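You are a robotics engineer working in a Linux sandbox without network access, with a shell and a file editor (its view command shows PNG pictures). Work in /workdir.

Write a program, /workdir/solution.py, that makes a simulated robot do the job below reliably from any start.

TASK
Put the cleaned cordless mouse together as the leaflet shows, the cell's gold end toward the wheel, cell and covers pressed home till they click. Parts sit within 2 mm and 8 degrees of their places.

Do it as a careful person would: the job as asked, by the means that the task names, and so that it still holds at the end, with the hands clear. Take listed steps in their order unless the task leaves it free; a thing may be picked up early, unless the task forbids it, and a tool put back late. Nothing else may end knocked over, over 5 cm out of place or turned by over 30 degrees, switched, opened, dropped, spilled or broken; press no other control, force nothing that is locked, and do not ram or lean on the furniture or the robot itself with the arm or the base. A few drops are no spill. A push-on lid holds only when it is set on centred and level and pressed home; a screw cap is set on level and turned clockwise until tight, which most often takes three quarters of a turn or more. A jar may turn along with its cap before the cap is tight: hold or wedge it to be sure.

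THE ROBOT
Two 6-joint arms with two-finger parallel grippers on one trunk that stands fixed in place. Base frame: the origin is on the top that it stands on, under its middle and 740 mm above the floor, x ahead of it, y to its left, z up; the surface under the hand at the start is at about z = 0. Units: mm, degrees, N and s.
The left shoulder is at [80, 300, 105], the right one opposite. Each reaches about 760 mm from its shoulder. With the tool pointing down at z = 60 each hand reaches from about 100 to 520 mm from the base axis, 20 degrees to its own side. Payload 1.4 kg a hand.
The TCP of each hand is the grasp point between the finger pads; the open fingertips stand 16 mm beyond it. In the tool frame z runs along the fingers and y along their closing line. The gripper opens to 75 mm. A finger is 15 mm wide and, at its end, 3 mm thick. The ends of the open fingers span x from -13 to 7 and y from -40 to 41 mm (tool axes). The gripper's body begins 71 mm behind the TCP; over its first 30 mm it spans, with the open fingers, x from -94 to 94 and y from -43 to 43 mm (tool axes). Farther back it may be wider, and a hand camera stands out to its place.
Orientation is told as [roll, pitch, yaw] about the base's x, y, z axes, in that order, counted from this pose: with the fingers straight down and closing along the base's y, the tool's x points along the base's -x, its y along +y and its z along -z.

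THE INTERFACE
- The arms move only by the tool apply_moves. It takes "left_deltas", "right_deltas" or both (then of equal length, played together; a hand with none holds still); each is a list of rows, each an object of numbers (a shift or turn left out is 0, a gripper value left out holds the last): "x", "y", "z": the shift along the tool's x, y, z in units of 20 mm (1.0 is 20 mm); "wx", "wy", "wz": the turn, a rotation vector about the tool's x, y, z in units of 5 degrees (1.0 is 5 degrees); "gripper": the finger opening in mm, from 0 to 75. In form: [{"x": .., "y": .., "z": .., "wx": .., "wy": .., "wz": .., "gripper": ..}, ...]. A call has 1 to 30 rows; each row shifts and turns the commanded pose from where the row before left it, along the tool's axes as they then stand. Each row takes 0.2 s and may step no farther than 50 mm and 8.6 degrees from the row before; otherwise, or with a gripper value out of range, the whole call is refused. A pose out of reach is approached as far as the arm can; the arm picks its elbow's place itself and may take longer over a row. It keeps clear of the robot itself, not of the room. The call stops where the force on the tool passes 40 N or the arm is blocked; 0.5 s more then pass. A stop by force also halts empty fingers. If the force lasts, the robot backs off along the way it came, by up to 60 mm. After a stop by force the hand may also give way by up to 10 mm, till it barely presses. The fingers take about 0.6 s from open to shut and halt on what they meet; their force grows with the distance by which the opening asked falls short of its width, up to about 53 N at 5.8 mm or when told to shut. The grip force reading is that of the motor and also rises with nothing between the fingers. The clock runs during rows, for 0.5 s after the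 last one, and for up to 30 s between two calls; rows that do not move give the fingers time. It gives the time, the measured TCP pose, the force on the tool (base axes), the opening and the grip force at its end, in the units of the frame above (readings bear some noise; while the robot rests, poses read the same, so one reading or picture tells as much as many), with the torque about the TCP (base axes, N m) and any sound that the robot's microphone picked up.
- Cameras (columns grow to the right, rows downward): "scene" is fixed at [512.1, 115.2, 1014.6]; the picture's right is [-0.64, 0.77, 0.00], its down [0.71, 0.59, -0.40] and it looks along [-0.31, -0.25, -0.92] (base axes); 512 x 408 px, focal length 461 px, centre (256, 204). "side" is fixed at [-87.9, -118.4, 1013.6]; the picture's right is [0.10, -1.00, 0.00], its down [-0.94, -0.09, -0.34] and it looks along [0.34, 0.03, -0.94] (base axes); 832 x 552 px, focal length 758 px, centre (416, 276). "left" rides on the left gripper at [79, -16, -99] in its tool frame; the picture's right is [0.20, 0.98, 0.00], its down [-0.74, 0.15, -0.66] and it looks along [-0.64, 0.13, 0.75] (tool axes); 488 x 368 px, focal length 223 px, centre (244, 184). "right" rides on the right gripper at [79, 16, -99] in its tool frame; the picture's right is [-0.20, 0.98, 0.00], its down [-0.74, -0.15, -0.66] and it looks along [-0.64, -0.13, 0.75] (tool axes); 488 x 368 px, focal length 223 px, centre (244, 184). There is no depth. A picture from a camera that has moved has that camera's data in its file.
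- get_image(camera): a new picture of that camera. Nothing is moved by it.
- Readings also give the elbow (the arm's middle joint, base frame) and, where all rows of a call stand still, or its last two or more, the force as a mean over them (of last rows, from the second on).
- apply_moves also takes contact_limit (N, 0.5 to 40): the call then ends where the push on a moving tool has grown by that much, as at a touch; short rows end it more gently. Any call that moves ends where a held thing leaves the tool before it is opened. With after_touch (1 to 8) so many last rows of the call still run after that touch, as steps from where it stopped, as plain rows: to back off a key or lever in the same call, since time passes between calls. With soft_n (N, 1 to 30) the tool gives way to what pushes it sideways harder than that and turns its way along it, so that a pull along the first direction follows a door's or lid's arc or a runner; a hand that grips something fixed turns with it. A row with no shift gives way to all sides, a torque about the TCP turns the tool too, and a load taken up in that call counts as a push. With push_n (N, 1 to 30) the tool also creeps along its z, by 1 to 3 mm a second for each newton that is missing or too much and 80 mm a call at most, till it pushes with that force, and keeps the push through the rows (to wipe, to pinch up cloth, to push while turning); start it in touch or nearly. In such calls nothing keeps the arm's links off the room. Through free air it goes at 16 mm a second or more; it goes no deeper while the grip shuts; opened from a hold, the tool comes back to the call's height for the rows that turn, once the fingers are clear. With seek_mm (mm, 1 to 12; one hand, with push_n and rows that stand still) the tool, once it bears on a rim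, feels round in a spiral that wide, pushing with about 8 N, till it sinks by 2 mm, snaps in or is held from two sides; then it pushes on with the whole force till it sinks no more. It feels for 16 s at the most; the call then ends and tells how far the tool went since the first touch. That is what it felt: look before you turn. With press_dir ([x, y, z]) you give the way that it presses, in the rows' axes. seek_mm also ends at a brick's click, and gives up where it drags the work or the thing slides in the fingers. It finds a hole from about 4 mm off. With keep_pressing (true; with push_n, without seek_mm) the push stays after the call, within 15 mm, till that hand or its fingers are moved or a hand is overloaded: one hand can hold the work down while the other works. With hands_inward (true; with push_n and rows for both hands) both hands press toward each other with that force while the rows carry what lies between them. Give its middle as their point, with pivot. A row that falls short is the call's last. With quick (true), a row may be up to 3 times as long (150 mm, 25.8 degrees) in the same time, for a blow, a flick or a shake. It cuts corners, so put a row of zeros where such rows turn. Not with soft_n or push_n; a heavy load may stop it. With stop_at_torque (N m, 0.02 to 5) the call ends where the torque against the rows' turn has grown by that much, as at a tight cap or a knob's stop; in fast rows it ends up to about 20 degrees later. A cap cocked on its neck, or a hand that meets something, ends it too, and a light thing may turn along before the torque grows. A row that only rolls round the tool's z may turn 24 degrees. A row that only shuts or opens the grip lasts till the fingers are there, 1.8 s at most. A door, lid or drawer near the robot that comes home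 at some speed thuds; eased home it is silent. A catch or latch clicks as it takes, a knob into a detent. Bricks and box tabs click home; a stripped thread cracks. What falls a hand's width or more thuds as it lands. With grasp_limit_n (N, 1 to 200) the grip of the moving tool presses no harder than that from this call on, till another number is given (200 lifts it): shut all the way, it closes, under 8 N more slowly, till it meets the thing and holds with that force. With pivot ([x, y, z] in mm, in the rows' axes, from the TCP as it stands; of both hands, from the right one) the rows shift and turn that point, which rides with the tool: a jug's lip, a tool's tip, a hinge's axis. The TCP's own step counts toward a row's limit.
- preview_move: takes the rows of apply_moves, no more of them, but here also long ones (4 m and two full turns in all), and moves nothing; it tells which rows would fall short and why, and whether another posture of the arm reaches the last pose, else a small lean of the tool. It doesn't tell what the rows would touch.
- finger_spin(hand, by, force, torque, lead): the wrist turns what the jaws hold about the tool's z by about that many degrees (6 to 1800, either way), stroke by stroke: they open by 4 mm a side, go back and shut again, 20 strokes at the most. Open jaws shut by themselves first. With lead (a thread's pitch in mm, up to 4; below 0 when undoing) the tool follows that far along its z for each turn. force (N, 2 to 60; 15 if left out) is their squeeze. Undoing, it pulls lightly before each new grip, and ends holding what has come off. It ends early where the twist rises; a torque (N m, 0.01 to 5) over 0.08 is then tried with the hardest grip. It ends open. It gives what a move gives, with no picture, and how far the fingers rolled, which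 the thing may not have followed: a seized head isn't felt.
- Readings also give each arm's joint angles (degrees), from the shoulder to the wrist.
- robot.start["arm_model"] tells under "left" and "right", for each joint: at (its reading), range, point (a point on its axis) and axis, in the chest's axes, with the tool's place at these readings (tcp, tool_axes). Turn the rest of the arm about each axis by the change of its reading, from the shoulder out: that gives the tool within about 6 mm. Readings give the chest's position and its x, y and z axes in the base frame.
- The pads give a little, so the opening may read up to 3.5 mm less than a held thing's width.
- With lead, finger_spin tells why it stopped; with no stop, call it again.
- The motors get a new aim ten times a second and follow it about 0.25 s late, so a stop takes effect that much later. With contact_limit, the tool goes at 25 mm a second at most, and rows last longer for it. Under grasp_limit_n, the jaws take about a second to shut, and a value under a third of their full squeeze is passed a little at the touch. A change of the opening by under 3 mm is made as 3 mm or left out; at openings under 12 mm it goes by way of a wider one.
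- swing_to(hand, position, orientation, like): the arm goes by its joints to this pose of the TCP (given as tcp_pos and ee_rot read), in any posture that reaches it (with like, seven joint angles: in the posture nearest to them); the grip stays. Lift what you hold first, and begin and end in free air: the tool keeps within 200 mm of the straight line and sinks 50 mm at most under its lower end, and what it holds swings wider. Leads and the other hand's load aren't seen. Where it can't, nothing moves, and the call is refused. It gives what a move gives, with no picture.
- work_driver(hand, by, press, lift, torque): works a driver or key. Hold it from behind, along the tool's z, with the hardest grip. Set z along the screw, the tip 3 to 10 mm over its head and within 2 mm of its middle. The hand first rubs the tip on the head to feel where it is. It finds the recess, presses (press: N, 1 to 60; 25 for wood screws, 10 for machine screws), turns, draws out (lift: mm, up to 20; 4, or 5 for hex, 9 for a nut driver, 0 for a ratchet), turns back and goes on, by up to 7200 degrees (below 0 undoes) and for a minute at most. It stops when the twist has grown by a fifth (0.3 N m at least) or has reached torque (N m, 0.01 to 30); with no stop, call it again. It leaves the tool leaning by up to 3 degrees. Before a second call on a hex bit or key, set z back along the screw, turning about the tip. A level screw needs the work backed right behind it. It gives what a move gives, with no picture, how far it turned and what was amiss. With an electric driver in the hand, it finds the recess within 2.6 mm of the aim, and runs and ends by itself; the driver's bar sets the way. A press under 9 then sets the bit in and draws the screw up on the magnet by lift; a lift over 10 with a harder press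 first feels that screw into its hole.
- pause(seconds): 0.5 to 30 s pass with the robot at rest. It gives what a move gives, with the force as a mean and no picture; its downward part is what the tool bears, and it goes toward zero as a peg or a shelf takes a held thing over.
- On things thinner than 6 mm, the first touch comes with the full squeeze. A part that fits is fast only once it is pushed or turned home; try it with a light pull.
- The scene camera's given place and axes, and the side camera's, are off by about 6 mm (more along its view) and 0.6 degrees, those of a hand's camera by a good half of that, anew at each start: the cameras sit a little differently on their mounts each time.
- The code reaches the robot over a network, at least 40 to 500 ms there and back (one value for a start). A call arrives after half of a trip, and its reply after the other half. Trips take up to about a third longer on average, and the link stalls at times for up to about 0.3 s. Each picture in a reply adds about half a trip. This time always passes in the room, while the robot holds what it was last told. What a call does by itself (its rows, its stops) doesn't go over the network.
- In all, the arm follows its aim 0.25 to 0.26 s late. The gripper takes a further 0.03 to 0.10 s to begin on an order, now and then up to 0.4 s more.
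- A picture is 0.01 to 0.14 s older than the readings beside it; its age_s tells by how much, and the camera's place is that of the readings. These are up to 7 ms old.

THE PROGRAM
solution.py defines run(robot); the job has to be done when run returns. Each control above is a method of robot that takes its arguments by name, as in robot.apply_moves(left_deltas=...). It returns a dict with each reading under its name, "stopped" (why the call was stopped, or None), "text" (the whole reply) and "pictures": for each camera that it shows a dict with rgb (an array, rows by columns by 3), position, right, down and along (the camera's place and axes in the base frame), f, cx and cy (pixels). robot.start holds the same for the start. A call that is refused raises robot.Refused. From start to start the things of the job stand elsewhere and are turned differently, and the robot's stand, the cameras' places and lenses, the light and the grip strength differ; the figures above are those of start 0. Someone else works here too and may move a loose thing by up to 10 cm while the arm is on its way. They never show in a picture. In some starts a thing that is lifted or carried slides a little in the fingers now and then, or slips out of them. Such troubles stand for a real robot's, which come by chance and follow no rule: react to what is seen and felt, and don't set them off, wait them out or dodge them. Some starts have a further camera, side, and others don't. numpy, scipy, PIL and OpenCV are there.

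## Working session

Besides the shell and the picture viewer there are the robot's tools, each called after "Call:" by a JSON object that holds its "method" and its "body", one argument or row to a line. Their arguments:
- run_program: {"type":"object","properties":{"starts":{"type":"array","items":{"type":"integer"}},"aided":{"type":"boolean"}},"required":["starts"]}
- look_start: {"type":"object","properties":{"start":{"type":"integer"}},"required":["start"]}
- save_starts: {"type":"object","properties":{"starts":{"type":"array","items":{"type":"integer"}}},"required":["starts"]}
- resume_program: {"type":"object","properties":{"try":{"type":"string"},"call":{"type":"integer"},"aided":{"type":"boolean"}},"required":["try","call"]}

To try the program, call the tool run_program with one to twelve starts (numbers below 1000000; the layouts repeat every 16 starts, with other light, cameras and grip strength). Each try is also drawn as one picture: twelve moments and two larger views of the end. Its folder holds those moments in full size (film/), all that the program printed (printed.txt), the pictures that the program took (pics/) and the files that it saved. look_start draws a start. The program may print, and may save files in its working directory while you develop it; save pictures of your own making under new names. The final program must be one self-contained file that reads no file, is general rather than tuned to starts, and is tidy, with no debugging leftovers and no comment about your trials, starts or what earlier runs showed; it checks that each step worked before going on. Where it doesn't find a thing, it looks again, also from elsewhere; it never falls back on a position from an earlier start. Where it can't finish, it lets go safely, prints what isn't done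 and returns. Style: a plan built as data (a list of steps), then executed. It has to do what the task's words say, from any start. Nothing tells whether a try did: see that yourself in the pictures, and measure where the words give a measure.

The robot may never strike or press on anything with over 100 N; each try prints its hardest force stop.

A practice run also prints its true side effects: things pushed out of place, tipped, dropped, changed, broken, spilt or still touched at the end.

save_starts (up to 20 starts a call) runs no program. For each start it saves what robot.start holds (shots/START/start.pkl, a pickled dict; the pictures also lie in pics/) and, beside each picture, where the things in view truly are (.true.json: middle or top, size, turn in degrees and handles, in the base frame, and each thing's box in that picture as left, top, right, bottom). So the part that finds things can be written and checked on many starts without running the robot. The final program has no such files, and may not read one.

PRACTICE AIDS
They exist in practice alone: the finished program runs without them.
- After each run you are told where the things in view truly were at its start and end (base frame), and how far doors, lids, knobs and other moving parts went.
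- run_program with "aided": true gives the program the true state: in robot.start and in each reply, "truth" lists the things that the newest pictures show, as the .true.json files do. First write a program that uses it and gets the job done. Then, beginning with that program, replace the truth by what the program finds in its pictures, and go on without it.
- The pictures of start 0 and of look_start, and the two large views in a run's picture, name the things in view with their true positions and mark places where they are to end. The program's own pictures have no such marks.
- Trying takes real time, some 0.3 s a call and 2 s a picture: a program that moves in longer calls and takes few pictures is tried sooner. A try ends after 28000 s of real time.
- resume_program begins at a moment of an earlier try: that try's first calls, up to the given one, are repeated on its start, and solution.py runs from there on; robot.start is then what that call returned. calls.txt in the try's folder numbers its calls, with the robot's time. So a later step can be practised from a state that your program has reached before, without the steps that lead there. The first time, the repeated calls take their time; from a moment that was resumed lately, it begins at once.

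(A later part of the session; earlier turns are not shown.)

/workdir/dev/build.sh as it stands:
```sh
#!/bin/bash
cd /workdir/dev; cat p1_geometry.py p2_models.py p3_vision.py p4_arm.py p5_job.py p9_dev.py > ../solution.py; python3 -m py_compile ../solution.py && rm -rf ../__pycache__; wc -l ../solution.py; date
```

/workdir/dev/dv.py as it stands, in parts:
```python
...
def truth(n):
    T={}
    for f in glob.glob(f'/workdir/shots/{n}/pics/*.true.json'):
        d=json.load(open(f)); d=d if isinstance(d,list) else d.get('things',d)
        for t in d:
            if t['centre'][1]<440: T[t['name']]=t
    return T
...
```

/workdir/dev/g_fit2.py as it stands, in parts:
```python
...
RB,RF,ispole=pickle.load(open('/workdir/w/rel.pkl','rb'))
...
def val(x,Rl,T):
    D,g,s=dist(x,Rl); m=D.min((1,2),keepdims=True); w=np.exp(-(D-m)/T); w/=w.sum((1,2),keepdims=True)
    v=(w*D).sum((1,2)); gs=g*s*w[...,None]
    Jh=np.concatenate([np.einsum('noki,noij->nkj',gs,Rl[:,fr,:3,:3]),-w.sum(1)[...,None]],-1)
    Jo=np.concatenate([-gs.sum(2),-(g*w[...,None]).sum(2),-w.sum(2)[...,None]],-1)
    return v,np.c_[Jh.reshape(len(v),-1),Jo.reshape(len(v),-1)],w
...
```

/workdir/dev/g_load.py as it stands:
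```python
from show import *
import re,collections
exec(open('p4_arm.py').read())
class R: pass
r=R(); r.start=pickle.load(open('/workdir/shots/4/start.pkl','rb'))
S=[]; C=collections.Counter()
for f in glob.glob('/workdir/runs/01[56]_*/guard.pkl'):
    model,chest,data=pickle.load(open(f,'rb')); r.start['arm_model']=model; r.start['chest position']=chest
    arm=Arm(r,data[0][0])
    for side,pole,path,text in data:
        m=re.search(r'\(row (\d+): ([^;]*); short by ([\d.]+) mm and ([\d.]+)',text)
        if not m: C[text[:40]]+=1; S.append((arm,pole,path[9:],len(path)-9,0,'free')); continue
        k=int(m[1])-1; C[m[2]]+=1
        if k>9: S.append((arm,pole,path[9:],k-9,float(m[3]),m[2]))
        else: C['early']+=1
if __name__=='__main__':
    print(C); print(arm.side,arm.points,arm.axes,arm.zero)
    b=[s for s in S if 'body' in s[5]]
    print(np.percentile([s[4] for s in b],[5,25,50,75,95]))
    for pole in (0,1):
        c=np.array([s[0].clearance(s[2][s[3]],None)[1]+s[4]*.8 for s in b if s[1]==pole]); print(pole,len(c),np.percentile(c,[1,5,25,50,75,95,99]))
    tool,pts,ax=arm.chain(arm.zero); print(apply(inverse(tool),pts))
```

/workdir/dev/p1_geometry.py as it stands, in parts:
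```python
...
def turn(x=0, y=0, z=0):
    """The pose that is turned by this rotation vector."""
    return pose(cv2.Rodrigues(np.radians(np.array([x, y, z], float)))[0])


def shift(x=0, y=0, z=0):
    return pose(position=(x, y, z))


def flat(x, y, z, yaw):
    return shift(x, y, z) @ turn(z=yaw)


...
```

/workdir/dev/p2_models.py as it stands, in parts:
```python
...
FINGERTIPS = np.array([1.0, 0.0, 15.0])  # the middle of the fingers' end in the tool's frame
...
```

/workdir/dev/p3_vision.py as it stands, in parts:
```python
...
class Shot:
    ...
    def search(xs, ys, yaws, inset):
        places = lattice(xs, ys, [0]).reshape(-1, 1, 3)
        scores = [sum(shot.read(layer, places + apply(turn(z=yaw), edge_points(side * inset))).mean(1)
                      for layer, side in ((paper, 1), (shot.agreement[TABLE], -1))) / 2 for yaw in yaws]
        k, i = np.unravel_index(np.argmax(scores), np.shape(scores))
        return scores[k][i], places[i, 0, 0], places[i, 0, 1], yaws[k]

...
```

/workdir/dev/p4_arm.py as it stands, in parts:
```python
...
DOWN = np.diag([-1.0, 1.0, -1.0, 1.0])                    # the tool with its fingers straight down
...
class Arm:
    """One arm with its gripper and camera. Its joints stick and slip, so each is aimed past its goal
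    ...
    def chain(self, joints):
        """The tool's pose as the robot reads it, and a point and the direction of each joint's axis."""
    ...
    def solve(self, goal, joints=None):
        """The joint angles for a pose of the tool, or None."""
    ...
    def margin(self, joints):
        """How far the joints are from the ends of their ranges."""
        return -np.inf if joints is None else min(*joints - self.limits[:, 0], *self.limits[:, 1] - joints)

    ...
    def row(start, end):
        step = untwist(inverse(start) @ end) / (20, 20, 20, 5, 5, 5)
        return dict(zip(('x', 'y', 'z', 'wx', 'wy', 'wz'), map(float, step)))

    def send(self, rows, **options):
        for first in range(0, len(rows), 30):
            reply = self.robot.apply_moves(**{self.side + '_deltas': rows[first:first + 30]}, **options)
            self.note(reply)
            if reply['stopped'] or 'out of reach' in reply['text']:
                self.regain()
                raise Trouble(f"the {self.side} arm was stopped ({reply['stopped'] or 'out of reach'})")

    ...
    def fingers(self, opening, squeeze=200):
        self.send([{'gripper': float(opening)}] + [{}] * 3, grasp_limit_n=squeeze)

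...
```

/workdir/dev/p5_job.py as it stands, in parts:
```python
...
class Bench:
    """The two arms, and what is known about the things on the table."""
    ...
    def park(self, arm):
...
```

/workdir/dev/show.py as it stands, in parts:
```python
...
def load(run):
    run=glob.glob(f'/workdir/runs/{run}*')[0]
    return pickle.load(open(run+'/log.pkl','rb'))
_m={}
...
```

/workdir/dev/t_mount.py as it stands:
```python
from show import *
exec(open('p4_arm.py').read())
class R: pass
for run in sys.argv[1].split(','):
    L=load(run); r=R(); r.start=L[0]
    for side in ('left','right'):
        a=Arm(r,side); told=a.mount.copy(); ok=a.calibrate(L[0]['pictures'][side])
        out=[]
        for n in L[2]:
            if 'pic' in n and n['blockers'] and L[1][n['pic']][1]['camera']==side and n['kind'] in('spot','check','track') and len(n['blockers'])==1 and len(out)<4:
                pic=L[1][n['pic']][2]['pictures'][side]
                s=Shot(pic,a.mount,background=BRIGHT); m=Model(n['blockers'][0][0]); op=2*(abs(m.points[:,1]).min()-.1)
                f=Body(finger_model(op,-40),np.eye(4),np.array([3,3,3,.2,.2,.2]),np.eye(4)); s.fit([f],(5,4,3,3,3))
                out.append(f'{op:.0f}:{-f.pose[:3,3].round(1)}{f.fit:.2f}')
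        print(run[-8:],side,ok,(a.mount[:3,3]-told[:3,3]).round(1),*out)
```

View /workdir/start0/pics/000_scene.png

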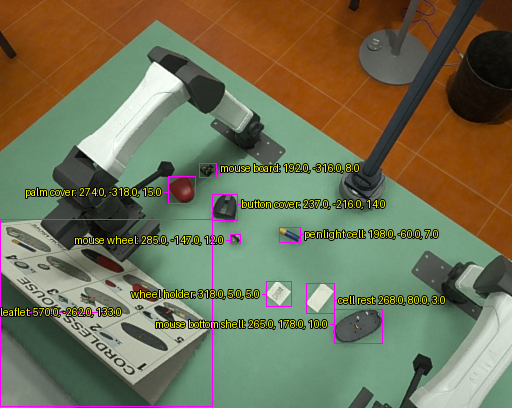

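```bash
cd /workdir/dev; export OMP_NUM_THREADS=1; ./build.sh; cat dv.py; python3 - <<'E'
from dv import *
for n in list(range(5))+[37]+list(range(6,16)):
    T=truth(n)
    print(n, '  '.join(f"{k[:14]}({t['centre'][0]:.0f},{t['centre'][1]:.0f},{t['yaw']:.0f})" for k,t in T.items()))
E
python3 show.py 014_start111 9,25 220 400 4 raw; cut -c1-150 ../runs/014_start111/notes.txt | head -40
```

```text
1390 ../solution.py
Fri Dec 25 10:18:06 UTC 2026
"""dev helpers"""
import pickle,glob,json,time
exec(''.join(open(f'/workdir/dev/{n}.py').read() for n in('p1_geometry','p2_models','p3_vision')))
np.set_printoptions(precision=2,suppress=True,linewidth=220)
TN={'bottom shell':'mouse bottom shell','board':'mouse board','wheel':'mouse wheel','cell':'penlight cell','button cover':'button cover','palm cover':'palm cover'}
def truth(n):
    T={}
    for f in glob.glob(f'/workdir/shots/{n}/pics/*.true.json'):
        d=json.load(open(f)); d=d if isinstance(d,list) else d.get('things',d)
        for t in d:
            if t['centre'][1]<440: T[t['name']]=t
    return T
def draw(shot,bodies,size=None,out=400,at=None,g=0.6,text=''):
    X=apply(inverse(shot.camera),apply(bodies[0].pose,bodies[0].model.points.mean(0)) if at is None else at)
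    size=size or np.ptp(bodies[0].model.points,axis=0).max()*1.7
    c=shot.pixels(X); k=out/(size*shot.focal/X[2]); M=np.array([[k,0,out/2-k*c[0]],[0,k,out/2-k*c[1]]])
    im=cv2.warpAffine((255*(shot.rgb/255)**g).astype(np.uint8),M,(out,out),flags=cv2.INTER_CUBIC)
    for b,col in zip(bodies,[(255,0,255),(255,255,0),(0,255,255)]*3):
        for p in np.round(shot.edges(b,list(bodies)+shot.blockers,True)[1]*k+M[:,2]).astype(int):
            if 0<=p[0]<out-1 and 0<=p[1]<out-1: im[p[1]:p[1]+1+(k>4),p[0]:p[0]+1+(k>4)]=col
    cv2.putText(im,text,(3,14),0,.45,(0,0,0),3); cv2.putText(im,text,(3,14),0,.45,(255,255,255),1)
    return im
from mont import montage
0 mouse bottom s(265,178,-116)  mouse board(192,-316,-93)  mouse wheel(285,-147,2)  penlight cell(198,-60,-169)  button cover(237,-216,116)  palm cover(274,-318,163)  leaflet(570,-262,-87)  cell rest(268,80,-90)  wheel holder(318,5,-90)
1 mouse bottom s(414,114,15)  mouse board(235,119,-179)  mouse wheel(265,-25,175)  penlight cell(231,351,-73)  button cover(376,-58,5)  palm cover(173,-168,-126)  wheel holder(318,205,-90)  cell rest(268,280,-90)  leaflet(606,52,-94)
2 mouse bottom s(354,-154,-46)  mouse board(162,19,-104)  mouse wheel(189,176,12)  penlight cell(49,-79,7)  button cover(314,-258,-168)  palm cover(171,-345,-121)  leaflet(567,-209,-91)  cell rest(268,80,-90)  wheel holder(318,5,-90)
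3 mouse bottom s(278,72,-178)  mouse board(208,-94,15)  mouse wheel(166,41,65)  penlight cell(383,21,-104)  button cover(357,-104,-161)  palm cover(285,-233,48)  wheel holder(318,205,-90)  cell rest(268,280,-90)  leaflet(596,17,-96)
4 mouse bottom s(232,-50,178)  mouse board(167,295,85)  mouse wheel(191,83,69)  penlight cell(321,42,-95)  button cover(332,-63,149)  palm cover(280,-232,-111)  wheel holder(318,205,-90)  cell rest(268,280,-90)  leaflet(550,-4,-98)
37 mouse bottom s(262,-134,168)  mouse board(172,137,-119)  mouse wheel(231,24,-141)  penlight cell(323,34,-8)  button cover(292,141,-73)  palm cover(143,-88,-67)  wheel holder(218,205,-90)  cell rest(168,280,-90)  leaflet(476,15,-84)
6 mouse bottom s(370,165,8)  mouse board(123,96,-6)  mouse wheel(272,-113,-92)  penlight cell(289,78,-71)  button cover(131,-97,95)  palm cover(290,-215,-53)  wheel holder(268,155,-90)  cell rest(218,230,-90)  leaflet(539,-46,-87)
7 mouse bottom s(205,-246,57)  mouse board(188,162,-103)  mouse wheel(192,-40,97)  penlight cell(280,48,66)  button cover(114,6,-133)  palm cover(368,0,179)  wheel holder(268,205,-90)  cell rest(218,280,-90)  leaflet(557,70,-91)
8 mouse bottom s(204,-49,173)  mouse board(461,182,124)  mouse wheel(323,61,-102)  penlight cell(374,159,10)  button cover(168,212,-113)  palm cover(308,-151,135)  cell rest(268,230,-90)  wheel holder(318,155,-90)  leaflet(599,23,-91)
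9 mouse bottom s(161,-16,-100)  mouse board(341,29,-15)  mouse wheel(255,158,88)  penlight cell(346,290,20)  button cover(359,118,-3)  palm cover(207,-126,-36)  wheel holder(318,205,-90)  cell rest(268,280,-90)  leaflet(586,52,-79)
10 mouse bottom s(149,-34,-164)  mouse board(354,133,162)  mouse wheel(301,23,137)  penlight cell(139,321,174)  button cover(81,135,-135)  palm cover(245,-75,-160)  wheel holder(318,205,-90)  cell rest(268,280,-90)  leaflet(575,33,-87)
11 mouse bottom s(189,-41,-84)  mouse board(120,-230,-122)  mouse wheel(216,-214,-62)  penlight cell(338,15,-51)  button cover(327,-147,-126)  palm cover(167,-375,-140)  cell rest(218,130,-90)  wheel holder(268,55,-90)  leaflet(535,-33,-79)
12 mouse bottom s(158,21,-129)  mouse board(187,141,-171)  mouse wheel(248,134,124)  penlight cell(162,260,-97)  button cover(333,106,156)  palm cover(61,-121,-156)  wheel holder(268,255,-90)  cell rest(218,330,-90)  leaflet(499,14,-94)
13 mouse bottom s(255,-35,-25)  mouse board(341,-147,43)  mouse wheel(348,104,159)  penlight cell(215,322,-58)  button cover(127,-182,-8)  palm cover(291,-232,-136)  wheel holder(268,155,-90)  cell rest(218,230,-90)  leaflet(525,37,-96)
14 mouse bottom s(88,131,170)  mouse board(101,-10,-134)  mouse wheel(247,91,-167)  penlight cell(284,-22,61)  button cover(154,-128,63)  palm cover(320,-112,-177)  cell rest(268,230,-90)  wheel holder(318,155,-90)  leaflet(593,-109,-94)
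15 mouse bottom s(180,-224,153)  mouse board(438,-169,-7)  mouse wheel(323,177,-68)  penlight cell(320,-94,45)  button cover(193,-30,56)  palm cover(295,-200,77)  leaflet(609,-199,-84)  cell rest(268,80,-90)  wheel holder(318,5,-90)
5 survey bottom shell 0.87 <168.9 -225.2 1.1 yaw 152.9 tilt 1.0>
5 survey board 0.75 <428.8 -169.3 0.1 yaw -7.3 tilt 0.3>
5 survey wheel 0.76 <311.6 178.4 12.0 yaw 117.8 tilt 0.1>
5 survey cell 0.84 <310.4 -94.5 6.9 yaw 43.5 tilt 0.0>
5 survey button cover 0.86 <182.0 -30.0 -0.8 yaw 55.9 tilt 0.2>
5 survey palm cover 0.87 <284.6 -200.7 -0.2 yaw 76.8 tilt 1.1>
5 set out 340.29 ((77.64 <170.0 -140.0 0.0 yaw 75.0 tilt 0.0>) (91.78 <170.0 -140.0 0.0 yaw -105.0 tilt 0.0>) (100.51 <170.0 -140.0 0.0 yaw 60.0 tilt 
8 take bottom shell left -1 -27 15.49
9 spot bottom shell 0.58 0.25 <169.5 -236.7 21.6 yaw 152.9 tilt 1.6>
9 TROUBLE the left arm cannot reach far enough
13 survey bottom shell 0.87 <168.9 -225.2 1.4 yaw 152.9 tilt 1.0>
13 set out 340.38 ((77.64 <170.0 -140.0 0.0 yaw 75.0 tilt 0.0>) (91.78 <170.0 -140.0 0.0 yaw -105.0 tilt 0.0>) (100.51 <170.0 -140.0 0.0 yaw 60.0 tilt
16 take bottom shell left -1 -27 15.49
17 spot bottom shell 0.58 0.24 <169.2 -237.2 21.0 yaw 152.9 tilt 1.1>
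17 TROUBLE the left arm cannot reach far enough
21 survey bottom shell 0.87 <168.9 -225.2 1.2 yaw 152.8 tilt 1.0>
21 set out 340.63 ((77.64 <170.0 -140.0 0.0 yaw 75.0 tilt 0.0>) (91.78 <170.0 -140.0 0.0 yaw -105.0 tilt 0.0>) (100.51 <170.0 -140.0 0.0 yaw 60.0 tilt
24 take bottom shell left -1 -27 15.49
25 spot bottom shell 0.63 0.36 <167.9 -239.0 20.8 yaw 153.7 tilt 2.8>
25 TROUBLE the left arm cannot reach far enough
29 survey bottom shell 0.87 <168.9 -225.2 1.3 yaw 152.9 tilt 0.9>
29 set out 340.43 ((77.64 <170.0 -140.0 0.0 yaw 75.0 tilt 0.0>) (91.78 <170.0 -140.0 0.0 yaw -105.0 tilt 0.0>) (100.51 <170.0 -140.0 0.0 yaw 60.0 tilt
32 take bottom shell left -1 -27 15.49
33 spot bottom shell 0.59 0.27 <169.8 -236.2 21.7 yaw 152.7 tilt 0.6>
33 TROUBLE the left arm cannot reach far enough
36 cpu 54.50
```

View /workdir/w/a.png

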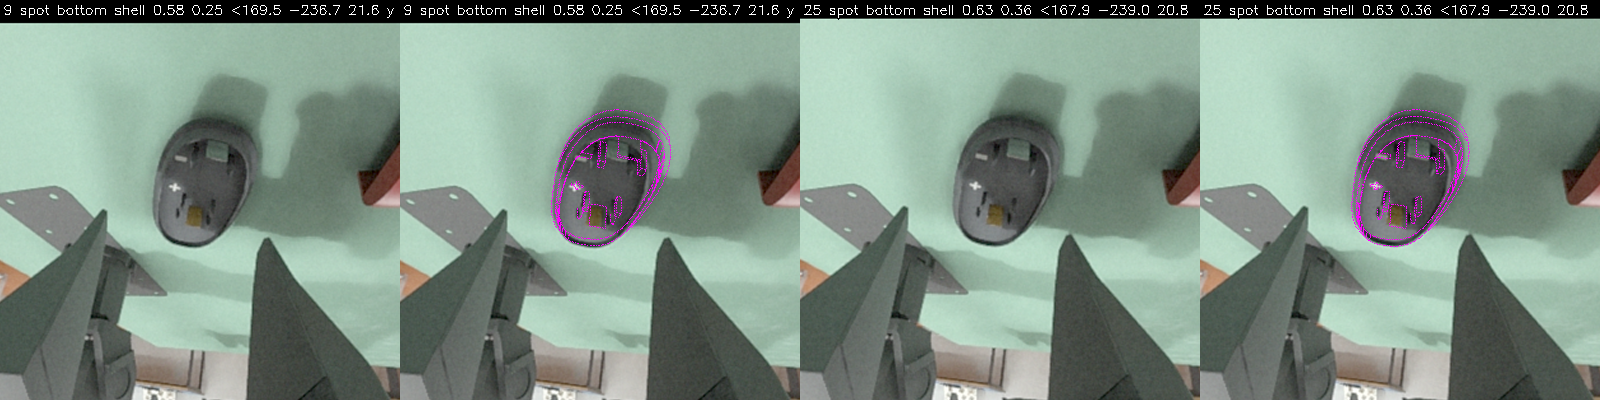

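```bash
cd /workdir/runs; grep -l "left the tool\|slipped" */notes.txt; for f in $(grep -l "left the tool\|slipped" */notes.txt); do echo == $f; tail -8 $f | cut -c1-200; done; ls 014_start103; tail -5 014_start103/calls.txt | cut -c1-250; cd ../dev; export OMP_NUM_THREADS=1; python3 - <<'E'
from show import *
L=load('014_start103')
for c in L[1][-5:]:
    print(c[0], {k:(len(v) if isinstance(v,list) else v) for k,v in c[1].items()}); print(c[2]['text'][:900] if isinstance(c[2],dict) else c[2])
E
```

```text
013_start25/notes.txt
014_start103/notes.txt
014_start99/notes.txt
== 013_start25/notes.txt
61 gripped 7.00 [0.1 -2.9 -5.3]
63 feel 0.84 0.79 [-0.0 0.1 0.1 0.0 0.2 -0.1]
68 TROUBLE the left arm was stopped (stopped in row 22 (left hand): the held thing left the tool; the commanded pose is now the measured one)
72 survey wheel 0.44 <344.3 107.1 12.2 yaw 0.6 tilt 0.1>
72 TROUBLE the wheel was not found
73 survey wheel 0.44 <344.4 107.4 12.3 yaw 1.4 tilt 0.1>
73 TROUBLE the wheel was not found
73 cpu 29.04
== 014_start103/notes.txt
10 near [0.5 1.6 2.2 0.1 -0.3 -0.1]
10 near [0.5 1.6 -21.7 0.1 -0.3 -0.1]
12 track bottom shell 0.75 0.84 [1.0 1.1 0.0 0.0 0.0 0.3]
12 near [0.5 1.5 0.6 0.1 -0.5 0.2]
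13 gripped 52.80 [-1.4 -2.2 -0.7]
17 TROUBLE the right arm was stopped (stopped in row 9 (right hand): the held thing left the tool; the commanded pose is now the measured one)
17 FATAL bottom shell: the right arm was stopped (stopped in row 9 (right hand): the held thing left the tool; the commanded pose is now the measured one)
17 cpu 20.83
== 014_start99/notes.txt
26 track bottom shell 0.81 0.89 [-2.1 -1.3 0.6 0.0 0.4 0.3]
26 near [1.8 1.6 1.4 -0.2 -0.5 0.2]
26 near [1.8 1.6 -22.5 -0.2 -0.5 0.2]
28 track bottom shell 0.78 0.88 [0.5 0.0 -0.9 -0.0 0.2 -0.0]
28 near [0.2 -0.7 -0.1 0.2 -0.4 0.0]
32 TROUBLE the left arm was stopped (stopped in row 1 (left hand): the held thing left the tool; the commanded pose is now the measured one)
32 FATAL bottom shell: the left arm was stopped (stopped in row 1 (left hand): the held thing left the tool; the commanded pose is now the measured one)
32 cpu 28.09
calls.txt
film
film.png
log.pkl
notes.txt
pics
printed.txt
solution.py
13 46.6 s apply_moves
14 49.3 s apply_moves
15 50.9 s apply_moves
16 51.8 s swing_to
17 53.5 s pause
apply_moves {'right_deltas': 4, 'grasp_limit_n': 20}
time: 46.6
left_tcp_pos: [76.2, 529.2, 121.5]
left_ee_rot: [0.7, -0.6, 84.0]
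left_force: [-0.2, 1.5, 0.2]
left_mean force: [0.23, 1.4, 0.43]
left_torque: [-0.03, -0.02, -0.01]
left_grip_width: 74.9
left_grip_force: 0.0
left_joint angles: [-85.2, -0.2, 0.0, 105.5, 74.1, 90.7, -1.3]
left_elbow: [61.8, 319.1, 369.0]
right_tcp_pos: [208.3, -247.7, 16.8]
right_ee_rot: [-0.6, 2.9, -32.3]
right_force: [0.1, -1.7, 5.9]
right_mean force: [0.84, -0.95, 3.79]
right_torque: [-0.09, 0.03, -0.01]
right_grip_width: 52.8
right_grip_force: 15.8
right_joint angles: [7.6, -10.6, 0.0, 140.2, 53.1, 88.6, 39.9]
right_elbow: [32.0, -304.0, 364.8]
right joints allow a turn about the tool's z of: [80.0, -40.0]
chest position: [-0.1, 0.0, 105.2]
chest axes: [[1.0, 0.0, 0.0], [0.0, 1.0, 0.0], [0.0, 0.0, 1.0]]
apply_moves {'right_deltas': 9}
time: 49.3
left_tcp_pos: [76.2, 529.2, 121.5]
left_ee_rot: [0.7, -0.6, 84.0]
left_force: [0.2, 1.4, 1.0]
left_torque: [-0.02, 0.01, 0.02]
left_grip_width: 74.9
left_grip_force: 0.0
left_joint angles: [-85.3, -0.2, 0.0, 105.5, 74.1, 90.7, -1.3]
left_elbow: [61.8, 319.1, 369.0]
right_tcp_pos: [207.2, -248.0, 46.6]
right_ee_rot: [-0.3, 2.5, -32.3]
right_force: [-0.2, -0.1, -2.6]
right_torque: [-0.01, -0.05, -0.03]
right_grip_width: 43.8
right_grip_force: 0.1
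right_joint angles: [7.5, -14.3, 0.0, 135.6, 60.8, 88.6, 39.8]
right_elbow: [15.0, -306.1, 360.8]
right joints allow a turn about the tool's z of: [80.0, -180.0]
chest position: [-0.1, 0.0, 105.2]
chest axes: [[1.0, 0.0, 0.0], [0.0, 1.0, 0.0], [0.0, 0.0, 1.0]]
stopped in row 9 (right hand): the held thing left the tool; the commanded pose is now the measured one
apply_moves {'right_deltas': 5}
time: 50.9
left_tcp_pos: [76.3, 528.7, 121.3]
left_ee_rot: [0.7, -0.5, 83.9]
left_force: [0.9, 0.1, -0.7]
left_torque: [-0.03, 0.01, 0.03]
left_grip_width: 74.9
left_grip_force: 0.1
left_joint angles: [-85.2, -0.2, 0.0, 105.5, 74.2, 90.7, -1.3]
left_elbow: [61.8, 319.1, 369.0]
right_tcp_pos: [205.6, -249.2, 88.3]
right_ee_rot: [-0.9, 3.2, -32.5]
right_force: [-0.5, -0.9, -1.1]
right_torque: [0.02, -0.05, 0.0]
right_grip_width: 18.5
right_grip_force: 0.1
right_joint angles: [7.3, -16.0, 0.0, 127.3, 71.7, 88.7, 39.7]
right_elbow: [8.1, -307.0, 358.9]
right joints allow a turn about the tool's z of: [80.0, -180.0]
chest position: [-0.1, 0.0, 105.2]
chest axes: [[1.0, 0.0, 0.0], [0.0, 1.0, 0.0], [0.0, 0.0, 1.0]]
swing_to {'hand': 'right', 'position': 3, 'orientation': 3, 'like': 7}
time: 51.8
left_tcp_pos: [76.3, 528.7, 121.3]
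left_ee_rot: [0.7, -0.5, 83.9]
left_force: [0.1, -0.3, 0.5]
left_torque: [0.03, 0.04, -0.03]
left_grip_width: 74.9
left_grip_force: 0.0
left_joint angles: [-85.2, -0.2, 0.0, 105.5, 74.2, 90.7, -1.3]
left_elbow: [61.8, 319.1, 369.0]
right_tcp_pos: [205.7, -249.2, 88.3]
right_ee_rot: [-0.9, 3.1, -32.5]
right_force: [-0.2, 0.4, -0.2]
right_torque: [0.01, 0.03, 0.02]
right_grip_width: 5.9
right_grip_force: 0.0
right_joint angles: [7.3, -16.0, 0.0, 127.3, 71.7, 88.7, 39.7]
right_elbow: [6.9, -306.8, 359.1]
chest position: [-0.1, 0.0, 105.2]
chest axes: [[1.0, 0.0, 0.0], [0.0, 1.0, 0.0], [0.0, 0.0, 1.0]]
pause {'seconds': 1}
time: 53.5
left_tcp_pos: [76.3, 528.7, 121.3]
left_ee_rot: [0.7, -0.5, 83.9]
left_force: [-0.1, 0.2, -0.6]
left_mean force: [-0.12, 0.46, -0.07]
left_torque: [0.03, 0.01, 0.03]
left_grip_width: 74.9
left_grip_force: 0.0
left_joint angles: [-85.2, -0.2, 0.0, 105.5, 74.2, 90.7, -1.3]
left_elbow: [61.8, 319.1, 369.0]
right_tcp_pos: [205.8, -249.1, 88.3]
right_ee_rot: [-0.9, 3.1, -32.5]
right_force: [0.3, 0.0, 0.1]
right_mean force: [0.01, 0.22, 0.18]
right_torque: [0.0, 0.0, 0.01]
right_grip_width: 0.0
right_grip_force: 12.3
right_joint angles: [7.3, -16.0, 0.0, 127.3, 71.6, 88.7, 39.7]
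right_elbow: [8.0, -307.0, 359.1]
chest position: [-0.1, 0.0, 105.2]
chest axes: [[1.0, 0.0, 0.0], [0.0, 1.0, 0.0], [0.0, 0.0, 1.0]]
```

```bash
cd /workdir/dev; export OMP_NUM_THREADS=1; python3 - <<'E'
from show import *
import collections,re
C=collections.Counter()
for run in sorted(glob.glob('/workdir/runs/01[34]_*')):
    L=pickle.load(open(run+'/log.pkl','rb'))
    for i,c in enumerate(L[1]):
        if isinstance(c[2],dict) and c[0]=='apply_moves':
            lines=[l for l in c[2]['text'].split('\n') if not re.match(r'(left|right|time|chest)',l)]
            for l in lines: C[re.sub(r'[\d.]+','#',l)[:150]]+=1
            if 'out of reach' in c[2]['text']:
                side=list(c[1])[0].split('_')[0]
                print(run[-8:],i,len(list(c[1].values())[0]),c[2][side+'_joint angles'],c[2][side+'_force'],lines)
for k,v in C.items(): print(v,k)
E
```

```text
start102 144 9 [86.4, 7.2, 0.0, 122.3, 45.1, 105.3, -93.5] [0.0, -0.5, 6.7] []
start105 177 7 [87.9, 21.7, 0.0, 95.9, 58.5, 87.1, -89.5] [0.1, -0.6, 0.9] []
start105 259 9 [86.7, 23.9, 0.0, 95.3, 58.9, 76.7, -88.1] [-1.0, 2.8, 1.6] []
start105 338 9 [79.3, 26.5, 0.0, 95.7, 56.4, 90.4, 80.5] [-0.3, -4.3, 22.3] []
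13 heard: snap
2 stopped in row # (left hand): the held thing left the tool; the commanded pose is now the measured one
1 stopped in row # (right hand): the held thing left the tool; the commanded pose is now the measured one
```

```bash
cd /workdir/dev; cat > e8.py <<'E'
import re
def run(robot):
    b=Bench(robot)
    arm=b.arms[0]; b.park(b.arms[1])
    def probe(tag, extra):
        out=[]
        for (x0,y0),(x1,y1),yaw,pitch,z in (((220,321),(100,321),84,0,4),((220,321),(100,321),84,35,4),((220,321),(100,321),-96,35,4),((130,10),(40,10),-90,0,4),((130,10),(40,10),-90,0,30),((60,150),(60,260),0,0,4),((100,150),(100,260),0,20,4)):
            line=[]; j=None
            for s in np.linspace(0,1,20):
                j=arm.solve(flat(x0+(x1-x0)*s,y0+(y1-y0)*s,z,yaw)@DOWN@turn(y=pitch)@shift(*-FINGERTIPS),j)
                if arm.margin(j)<1: break
                line.append(j)
            if len(line)<2: out.append('-'); continue
            path=[arm.joints+(line[0]-arm.joints)*k/10 for k in range(1,10)]+line
            poses=[arm.aim]+[arm.chain(j)[0] for j in path]
            rows=[arm.row(p,q) for p,q in zip(poses,poses[1:])]; rows[0].update(extra)
            t=robot.preview_move(left_deltas=rows)['text']
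            m=re.search(r'\(row (\d+): ([^;]*); short by ([\d.]+) mm',t)
            out.append((len(line),m[1],m[3],m[2][:25]) if m else (len(line),'free'))
        print(tag,out)
    probe('75',{}); probe('75->20',{'gripper':20.})
    arm.fingers(20); probe('20',{}); probe('20->75',{'gripper':75.})
E
cat p1_geometry.py p2_models.py p3_vision.py p4_arm.py p5_job.py e8.py > ../solution.py
```

```text
(no output)
```

Call:
{"method": "run_program", "body": {
  "starts": [4]
}}

```text
start 4: the program ran to its end; ended at 19 s after 31 calls; force stops 0; side effects: none; picture: runs/016_start4/film.png
truly, at the start (base frame, mm): mouse bottom shell middle [232.0, -50.0, 10.0], turned 178.0 degrees; mouse board middle [167.0, 295.0, 8.0], turned 85.0 degrees; mouse wheel middle [191.0, 83.0, 12.0], turned 69.0 degrees; penlight cell middle [321.0, 42.0, 7.0], turned -95.0 degrees; button cover middle [332.0, -63.0, 14.0], turned 149.0 degrees; palm cover middle [280.0, -232.0, 15.0], turned -111.0 degrees; wheel holder middle [318.0, 205.0, 5.0], turned -90.0 degrees; cell rest middle [268.0, 280.0, 3.0], turned -90.0 degrees; leaflet middle [550.0, -4.0, 133.0], turned -98.0 degrees; scorched cell middle [279.0, 685.0, 13.0], turned -90.0 degrees; spare cell rest middle [278.0, 685.0, 3.0], turned -90.0 degrees
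truly, at the end (base frame, mm): mouse bottom shell middle [232.0, -50.0, 10.0], turned 178.0 degrees; mouse board middle [167.0, 295.0, 8.0], turned 85.0 degrees; mouse wheel middle [191.0, 83.0, 12.0], turned 69.0 degrees; penlight cell middle [321.0, 42.0, 7.0], turned -95.0 degrees; button cover middle [332.0, -63.0, 14.0], turned 149.0 degrees; palm cover middle [280.0, -232.0, 15.0], turned -111.0 degrees; wheel holder middle [318.0, 205.0, 5.0], turned -90.0 degrees; cell rest middle [268.0, 280.0, 3.0], turned -90.0 degrees; leaflet middle [550.0, -4.0, 133.0], turned -98.0 degrees; scorched cell middle [279.0, 685.0, 13.0], turned -90.0 degrees; spare cell rest middle [278.0, 685.0, 3.0], turned -90.0 degrees
75 [(20, '16', '4.0', 'the arm would meet the ro'), (20, '20', '4.0', 'the arm would meet the ro'), (20, '17', '4.0', 'the arm would meet the ro'), (20, '16', '4.0', 'the arm would meet the ro'), (20, '18', '6.0', 'the arm would meet the ro'), (20, '10', '28.0', 'the arm would meet the ro'), (20, '16', '6.0', 'the arm would meet the ro')]
75->20 [(20, '16', '4.0', 'the arm would meet the ro'), (20, '20', '4.0', 'the arm would meet the ro'), (20, '17', '4.0', 'the arm would meet the ro'), (20, '16', '4.0', 'the arm would meet the ro'), (20, '18', '6.0', 'the arm would meet the ro'), (20, '10', '28.0', 'the arm would meet the ro'), (20, '16', '6.0', 'the arm would meet the ro')]
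20 [(20, '19', '5.0', 'the arm would meet the ro'), (20, '25', '9.0', 'the arm would meet the ro'), (20, '21', '7.0', 'the arm would meet the ro'), (20, '22', '6.0', 'the arm would meet the ro'), (20, '24', '6.0', 'the arm would meet the ro'), (20, '12', '4.0', 'the arm would meet the ro'), (20, '20', '6.0', 'the arm would meet the ro')]
20->75 [(20, '19', '5.0', 'the arm would meet the ro'), (20, '25', '9.0', 'the arm would meet the ro'), (20, '21', '7.0', 'the arm would meet the ro'), (20, '22', '6.0', 'the arm would meet the ro'), (20, '24', '6.0', 'the arm would meet the ro'), (20, '12', '4.0', 'the arm would meet the ro'), (20, '20', '6.0', 'the arm would meet the ro')]
```

```bash
cd /workdir/dev; ./build.sh; export OMP_NUM_THREADS=1; python3 - <<'E'
from show import *
import collections,re
for run,ii in (('014_start102',[144]),('014_start105',[177,259,338])):
    L=load(run)
    for i in ii:
        c=L[1][i]
        print([l for l in c[2]['text'].split('\n') if 'reach' in l], c[2]['left_tcp_pos'], c[2]['left_ee_rot'],c[2]['right_tcp_pos'], c[2].get('heard'))
        print(np.array([[r.get(k,0) for k in ('x','y','z','wx','wy','wz')] for r in c[1]['left_deltas']]).sum(0)*(20,20,20,5,5,5))
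        print([n['text'][:90] for n in L[2] if i-4<n['call']<i+6])
E
```

```text
1390 ../solution.py
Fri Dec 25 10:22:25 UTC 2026
["left hand out of reach, approached as far as the arm can: row 4 (row 4: the arm would meet the robot's body; short by 5.0 mm and 1.0 degrees)"] [164.9, 2.4, 35.7] [4.6, 15.5, -178.5] [80.7, -524.7, 122.0] None
[-22.86 -25.11  24.99   6.3   -5.75   1.59]
['141 watch (0.67 0.82) (0.82 0.85) [0.1 0.5 0.8 0.2 -0.1 0.1] [-0.0 -0.1 -0.1 -0.3 -0.0 0.1', '141 station 17 [0.4 -0.0 1.9 0.2 -0.5 -0.0]', '144 watch (0.68 0.80) (0.80 0.89) [0.6 -0.3 -0.7 -0.1 0.1 -0.2] [0.0 -0.1 -0.1 -0.1 0.0 -0', '144 down 0 [0.4 -0.5 3.6 -0.2 -0.3 -0.1]', '148 TROUBLE the left arm was stopped (out of reach)']
["left hand out of reach, approached as far as the arm can: row 5 (row 5: the arm would meet the robot's body; short by 4.0 mm and 0.0 degrees)"] [109.8, -76.8, 47.8] [3.8, -2.9, -177.5] [78.4, -531.3, 120.3] None
[ 3.48 -3.68 28.87  1.09  0.75 -0.74]
['174 watch (0.71 0.65) (0.74 0.62) [0.7 3.4 -1.4 -1.0 -0.4 0.1] [-0.0 0.0 0.0 0.0 -0.0 -0.0', '174 station 26 [3.8 -1.7 -2.3 -0.3 1.1 -0.0]', '177 watch (0.76 0.65) (0.73 0.64) [0.3 -0.0 0.7 -0.5 0.0 0.5] [-0.0 -0.0 -0.1 -0.0 0.1 -0.', '177 station 26 [0.7 0.5 0.3 0.1 -0.4 0.7]', '181 TROUBLE the left arm was stopped (out of reach)']
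["left hand out of reach, approached as far as the arm can: row 2 (row 2: the arm would meet the robot's body; short by 4.0 mm and 0.0 degrees)"] [86.5, -75.8, 33.7] [1.6, -13.4, -175.2] [78.9, -530.7, 120.0] None
[  7.19 -21.4   29.76   6.69  -0.22  -1.9 ]
['256 watch (0.69 0.70) (0.63 0.76) [0.0 0.3 0.3 0.3 -0.2 0.2] [-0.0 0.0 0.1 0.3 0.1 0.0]', '256 station 9 [-0.2 0.5 0.4 0.3 0.8 -0.4]', '259 watch (0.69 0.69) (0.65 0.75) [0.1 -0.4 0.4 -0.1 0.3 0.8] [0.0 -0.1 0.0 -0.1 0.1 0.1]', '259 down 0 [-0.2 0.1 2.6 0.8 -0.5 -0.1]', '263 TROUBLE the left arm was stopped (out of reach)']
["left hand out of reach, approached as far as the arm can: row 6 (row 6: the arm would meet the robot's body; short by 4.0 mm and 1.0 degrees)"] [88.3, -77.4, 21.3] [-1.4, -0.6, 1.1] [78.9, -530.5, 120.2] None
[ -9.47  53.74  73.01 -15.98  -4.57   1.42]
['335 watch (0.79 0.80) (0.69 0.71) [-0.5 -0.2 -0.0 0.2 -0.0 -0.1] [0.0 0.0 -0.0 -0.1 -0.0 -', '335 down 9 [0.1 -0.4 2.4 0.7 -0.0 -0.0]', '338 watch (0.79 0.79) (0.62 0.71) [-0.3 0.1 0.0 0.1 0.2 0.3] [0.0 -0.0 0.1 -0.4 -0.2 0.0]', '338 down 17 [0.0 -0.4 1.9 0.4 -0.4 -0.2]', '342 TROUBLE the left arm was stopped (out of reach)']
```

```bash
cd /workdir/dev; export OMP_NUM_THREADS=1; python3 - <<'E'
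from g_load import *
for s in ('left','right'):
    a=Arm(r,s); print(a.axes.round(2).tolist(), a.points.round().tolist(), a.limits.round().tolist())
x=np.load('/workdir/w/x.npy'); print(x[:80].reshape(-1,4).round()); print(x[80:].reshape(-1,7).round())
E
cat g_fit.py; grep -h " check " ../runs/01[34]_*/notes.txt | cut -c1-80 | head -70
```

```text
[[0.0, 0.0, -1.0], [0.01, 1.0, 0.0], [0.01, 1.0, 0.0], [0.01, 1.0, 0.0], [1.0, -0.01, -0.01], [0.01, 0.02, 1.0]] [[60.0, 300.0, 64.0], [80.0, 300.0, 105.0], [192.0, 299.0, 344.0], [444.0, 296.0, 353.0], [482.0, 296.0, 279.0], [442.0, 296.0, 244.0]] [[-148.0, 173.0], [-88.0, 118.0], [2.0, 175.0], [-88.0, 88.0], [2.0, 178.0], [-118.0, 118.0]]
[[0.0, 0.0, 1.0], [-0.01, 1.0, 0.0], [-0.01, 1.0, 0.0], [-0.01, 1.0, 0.0], [-1.0, -0.01, 0.02], [-0.02, 0.01, -1.0]] [[60.0, -300.0, 64.0], [80.0, -300.0, 105.0], [195.0, -299.0, 343.0], [446.0, -296.0, 361.0], [485.0, -296.0, 286.0], [444.0, -296.0, 252.0]] [[-148.0, 173.0], [-88.0, 118.0], [2.0, 175.0], [-88.0, 88.0], [2.0, 178.0], [-118.0, 118.0]]
[[  97.  -23.  -82.    8.]
 [ 107.    5. -139.    5.]
 [  60.  -16. -149.   19.]
 [  11.   -2.  -90.   21.]
 [   8.   24.  -86.   12.]
 [  17.  -37.  -96.   19.]
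 [  -2.   57.  -57.   18.]
 [   2.  -53.  -56.   19.]
 [ -87.   64.  -55.    9.]
 [ -83.  -55.  -61.   19.]
 [ -73.   -3.  -51.   17.]
 [ -44.   -0. -125.   35.]
 [ -45.    3. -184.   38.]
 [ -70.   12. -159.   37.]
 [   2.   40.    0.   14.]
 [   3.  -40.    4.   12.]
 [ -32.   40.  -28.   20.]
 [ -21.  -32.  -21.   25.]
 [ -47.  -36.  -65.   39.]
 [ -56.   52.  -63.   23.]]
[[-23.  -2.  45.  31.  76.   0.  29.]
 [ -2. -15.  59.  25.  31.  45.   8.]
 [  1.  -0. 102.   0.   0.   6.  58.]
 [ 24.  -0. 114.   0.  32. 146.  -4.]
 [ -7.   0.  17.   3.   0.  22.  50.]
 [-20.   4. 300.  32.  17. 300. -11.]]
from g_load import *
from scipy.optimize import least_squares
def frames(arm,j):
    tool,p,a=arm.chain(j)
    f1=flat(*arm.points[0,:2],0,0)@turn(z=j[0])
    up=unit(p[2]-p[1]); y=f1[:3,1]; f2=pose(np.c_[np.cross(y,up),y,up],p[1])
    M=np.diag([1,arm.outward,1,1.])
    # everything mirrored to the left arm
    return M@tool@M,np.array([M@f@M for f in (flat(*arm.points[0,:2],0,0),f1,f2,np.eye(4))])
B=[];F=[];ispole=[]
for arm,pole,line,k,short,why in S:
    if 'body' in why:
        step=length(arm.chain(line[k])[0][:3,3]-arm.chain(line[k-1])[0][:3,3])
        if short>step+3: continue
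        B.append(frames(arm,line[k]+(line[k-1]-line[k])*min(short/step,1))); ispole.append(pole)
    elif why=='free': F.append(frames(arm,line[-1]))
ispole=np.array(ispole,bool)
def rel(X): return np.array([[inverse(f)@t for f in fs] for t,fs in X])
RB,RF=rel(B),rel(F)
pickle.dump((RB,RF,ispole),open('/workdir/w/rel.pkl','wb')); print(RB.shape,RF.shape)
83 check [0.1 0.3 0.6 0.1 -0.3 -0.5] 0.93 0.71 0.75
117 check [-0.1 0.6 -0.2 -0.4 -1.3 0.6] 0.84 0.59 0.66
200 check [0.2 0.1 -1.0 0.5 -0.8 1.1] 0.79 0.73 0.83
232 check [0.0 0.5 -0.5 0.8 -0.3 -0.1] 0.78 0.76 0.74
266 check [0.0 -0.3 -1.0 -3.8 -0.9 -0.1] 0.83 0.60 0.78
60 check [-0.5 0.3 0.1 -1.7 -0.6 -0.1] 0.80 0.85 0.83
44 check [-0.4 0.3 0.9 0.6 -0.1 0.5] 0.92 0.80 0.83
86 check [-0.3 0.1 0.9 0.1 0.8 -0.9] 0.92 0.78 0.75
169 check [-0.6 0.7 0.2 -0.5 1.5 -1.3] 0.86 0.71 0.80
56 check [0.3 0.4 -0.2 -0.2 0.3 0.7] 0.94 0.84 0.77
86 check [-0.8 0.2 -0.2 -0.0 0.4 -0.3] 0.88 0.65 0.78
120 check [-0.2 0.1 0.1 0.1 -0.1 -0.1] 0.88 0.76 0.88
163 check [-0.1 0.8 -1.2 0.1 0.6 -0.4] 0.80 0.83 0.73
213 check [-1.2 -0.3 1.3 -0.4 2.5 -0.4] 0.78 0.63 0.84
78 check [-0.4 -0.1 -1.1 -1.0 0.3 0.5] 0.84 0.74 0.74
113 check [-0.6 -0.0 -0.1 0.5 2.3 -0.9] 0.82 0.85 0.62
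58 check [-0.4 0.1 0.8 0.4 0.7 -0.5] 0.91 0.80 0.83
92 check [1.3 -0.4 -0.8 0.2 -1.2 0.4] 0.77 0.56 0.83
142 check [0.2 -0.2 0.6 -1.7 1.2 -0.3] 0.80 0.75 0.89
147 check [-0.2 0.5 -0.0 -2.0 1.5 -0.6] 0.82 0.48 0.78
150 check [0.0 -0.2 0.9 -3.6 1.3 -0.4] 0.85 0.46 0.76
223 check [0.0 0.6 -0.1 0.4 0.1 0.0] 0.81 0.79 0.72
143 check [0.6 0.2 0.1 -0.3 -0.8 -0.6] 0.87 0.79 0.80
167 check [1.0 0.5 1.2 0.1 -0.4 -0.8] 0.81 0.86 0.82
61 check [-0.1 0.1 0.4 0.2 -0.1 -0.1] 0.93 0.83 0.83
86 check [-0.2 0.2 -0.3 0.0 -0.2 -0.8] 0.92 0.62 0.83
180 check [0.5 0.2 0.1 -1.2 0.7 1.4] 0.72 0.71 0.89
186 check [-0.6 -1.1 2.5 -2.2 0.1 0.5] 0.85 0.28 0.71
188 check [-0.1 0.5 0.3 -3.3 0.3 1.5] 0.86 0.30 0.70
222 check [-0.2 0.1 1.6 1.1 -0.3 -0.3] 0.75 0.76 0.80
257 check [0.2 -1.1 -1.4 0.3 1.4 0.6] 0.65 0.42 0.80
57 check [0.3 0.4 0.9 0.7 -0.4 0.1] 0.92 0.78 0.81
88 check [-0.0 -0.1 -0.7 -0.2 -1.0 0.7] 0.79 0.76 0.67
```

```bash
cd /workdir/dev; export OMP_NUM_THREADS=1; sed -i 's/@turn(z=j\[0\])/@turn(z=j[0]*arm.axes[0,2])/' g_fit.py g_scan.py; python3 g_fit.py; python3 - <<'E'
from g_load import *
print(collections.Counter(s[0].side for s in S))
E
python3 g_fit2.py
```

```text
(2589, 4, 4, 4) (28, 4, 4, 4)
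Counter({'left': 1740, 'right': 881})
[-10.  -5.  -2.  -0.   1.   4.   6.] [-11.  -9.  -3.  -0.   2.   6.  11.]
[[  84.  -20.  -91.   18.    5.    0.  284.  154.   20.   37.]
 [  81.   11. -120.   -0.    0.    0.    7.    3.    0.    7.]
 [  56.  -17. -114.   25.    0.    0.   24.    0.    0.    5.]
 [  11.   -5.  -91.   17.    0.    0.    0.    0.    0.    0.]
 [   5.   23.  -86.    9.    0.    0.    1.    0.    0.    0.]
 [  13.  -28.  -92.   14.    0.    0.    0.    0.    0.    0.]
 [  -5.   52.  -64.   19.    4.    0.  220.    5.    6.    0.]
 [  -1.  -51.  -58.   18.   29.    0.  188.    1.   18.    0.]
 [ -62.   38.  -64.   32.   34.    0.  117.    0.   14.    5.]
 [ -79.  -47.  -65.   24.   30.    0.   48.    0.   52.   19.]
 [ -86.   -5.  -95.   18.    0.    0.    0.    0.    1.    6.]
 [ -44.   -0. -125.   35.    0.    0.    0.    0.    0.    0.]
 [ -44.    4. -184.   37.    0.    0.    0.    0.    0.    0.]
 [ -76.   14. -167.   32.    0.    0.    0.    0.    0.    4.]
 [   1.   38.    4.   11.  227.    0.   31.    8.   41.    0.]
 [   2.  -39.    3.   11.  219.    0.   48.    0.  111.    0.]
 [   3.   45.  -30.   12.   98.    0.   86.    7.   14.    0.]
 [ -21.  -32.  -20.   22.   79.    0.   23.    0.   33.    0.]
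 [ -43.  -28.  -64.   41.   32.    0.   78.    0.   21.    6.]
 [ -31.   38.  -26.   18.   53.    0.   26.    0.    0.    0.]]
[[-27.  -2.  45.  36.  77.   0.  31.]
 [ -3.  -2.  30.  17.  19.  20.  15.]
 [  9.  -1. 105.  19.   0.   8.  36.]
 [ -4.   4. 118.  16.  20. 142.  12.]
 [ -5.  -0.  18.   0.   0.  23.  54.]
 [ -9.  -4. 300.  26.  18. 300. -16.]]
```

```bash
cd /workdir/dev; export OMP_NUM_THREADS=1; cat > g_fit3.py <<'E'
import g_fit2 as G, numpy as np
from g_fit2 import RB,ispole
single=np.array([(84,-20,-91,18),(56,-17,-114,25),(-44,0,-125,35),(-55,0,-175,42)],float)
pairs=np.array([(-3,52,-61,18),(-45,35,-64,33),(-78,45,-66,22),(1,38,4,11),(3,45,-30,12),(-26,35,-23,20)],float)
O=np.array([(-27,0,45,36,77,0,31),(0,0,30,17,19,20,15),(9,0,105,19,0,8,36),(-4,0,118,16,20,142,12),(-5,0,18,0,0,23,54),(-9,0,300,10,5,300,0)],float)
def full(t):
    s=t[:16].reshape(-1,4); p=t[16:40].reshape(-1,4); return np.r_[s.ravel(),p.ravel(),(p*(1,-1,1,1)).ravel(),t[40:]]
G.nh=64
t0=np.r_[single.ravel(),pairs.ravel(),O.ravel()]; A=np.array([full(e) for e in np.eye(len(t0))]).T
free=np.ones(len(t0),bool); free[40+1::7]=False
t=t0.copy()
for T in (3,2,1,.5,.2):
    for it in range(15):
        v,J,w=G.val(full(t),RB,T); J=J@A*free; wt=1/(1+(v/max(3*T,3))**2)
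        t=t-np.linalg.solve(J.T@(J*wt[:,None])+3.05*np.eye(len(t)),J.T@(wt*v)+.05*(t-t0))
        o=t[40:].reshape(-1,7); o[:,3:6]=np.maximum(o[:,3:6],0)
t=t.round(); v,J,w=G.val(full(t),RB,.01)
print(np.percentile(v[~ispole],[1,5,25,50,75,95,99]),np.percentile(v[ispole],[1,5,25,50,75,95,99]))
print(np.c_[full(t)[:64].reshape(-1,4),w.sum(0).T]); print(t[40:].reshape(-1,7))
E
python3 g_fit3.py; python3 t_mount.py 014_start99,014_start104,014_start111,014_start105
```

```text
[-10.  -5.  -1.   0.   2.   4.   7.] [-14. -10.  -3.  -0.   2.   6.   9.]
[[  83.  -20.  -89.   17.   11.    0.  299.  132.   25.   33.]
 [  62.  -16. -113.   25.    0.    0.   35.    2.    0.   11.]
 [ -44.    0. -125.   35.    0.    0.    0.    0.    0.    0.]
 [ -56.    9. -176.   46.    0.    0.    0.    0.    0.    3.]
 [  -2.   55.  -62.   15.    1.    0.  187.    6.    6.    0.]
 [ -46.   25.  -69.   45.   24.    0.   78.    0.   11.    4.]
 [ -78.   48.  -62.   21.   21.    0.   52.    0.    5.    2.]
 [   0.   37.    7.   11.  235.    3.   24.    2.   44.    0.]
 [   0.   45.  -30.   13.  119.    0.   89.    4.   13.    0.]
 [ -30.   37.  -23.   17.   54.    0.   20.    0.    0.    0.]
 [  -2.  -55.  -62.   15.    6.    0.  146.    1.    4.    0.]
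 [ -46.  -25.  -69.   45.   24.    0.   80.    0.   20.   10.]
 [ -78.  -48.  -62.   21.   32.    0.   28.    0.   53.   18.]
 [   0.  -37.    7.   11.  212.    3.   16.    0.   95.    0.]
 [   0.  -45.  -30.   13.   84.    0.   63.    0.   35.    0.]
 [ -30.  -37.  -23.   17.   56.    0.   20.    0.   28.    0.]]
[[-31.   0.  44.  38.  76.   0.  34.]
 [  1.   0.  30.  18.  16.  20.  15.]
 [  8.   0. 106.  18.   0.   6.  37.]
 [ -1.   0. 117.  19.  22. 143.   7.]
 [-12.   0.  16.   0.   0.  21.  61.]
 [ -4.   0. 300.   4.   2. 300.   4.]]
_start99 left False [0. 0. 0.] 75:[-3.6  2.4  1.8]0.34 75:[-2.5  2.7 -0.1]0.34 75:[-3.5  2.4  1.9]0.33 74:[-0.6  2.5  0. ]0.19
_start99 right True [ 2.9 -1.9  0.8]
start104 left True [ 0.5 -0.9 -5.2] 38:[ 0.3 -0.1 -0.5]0.66 38:[ 0.1 -0.1  0.1]0.54 38:[ 0.2 -0.2 -0.4]0.55 38:[ 0.2 -0.1 -0.2]0.54
start104 right True [2.  0.  0.2] 38:[ 0.1  0.1 -1.6]0.65 38:[ 0.1  0.1 -1.7]0.69 38:[ 0.2  0.1 -1.8]0.68 38:[-0.   0.  -1.5]0.61
start111 left True [ 1.5 -1.3  4.4] 75:[-0. -0. -0.]0.51 75:[-0. -0.  0.]0.50 75:[-0. -0. -0.]0.51 75:[-0.  -0.   0.1]0.51
start111 right True [-3.6 -2.5 -1. ]
start105 left True [ 1.4  0.6 -4. ] 38:[ 0.2  0.  -1.1]0.63 38:[-0.   0.1 -0.3]0.49 38:[ 0.1  0.1 -1. ]0.49 38:[ 0.2  0.  -1.1]0.44
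start105 right True [-0.2 -0.1 -0.9] 75:[ 0.   0.1 -0.5]0.65 75:[-0.  -0.   0.1]0.53
```

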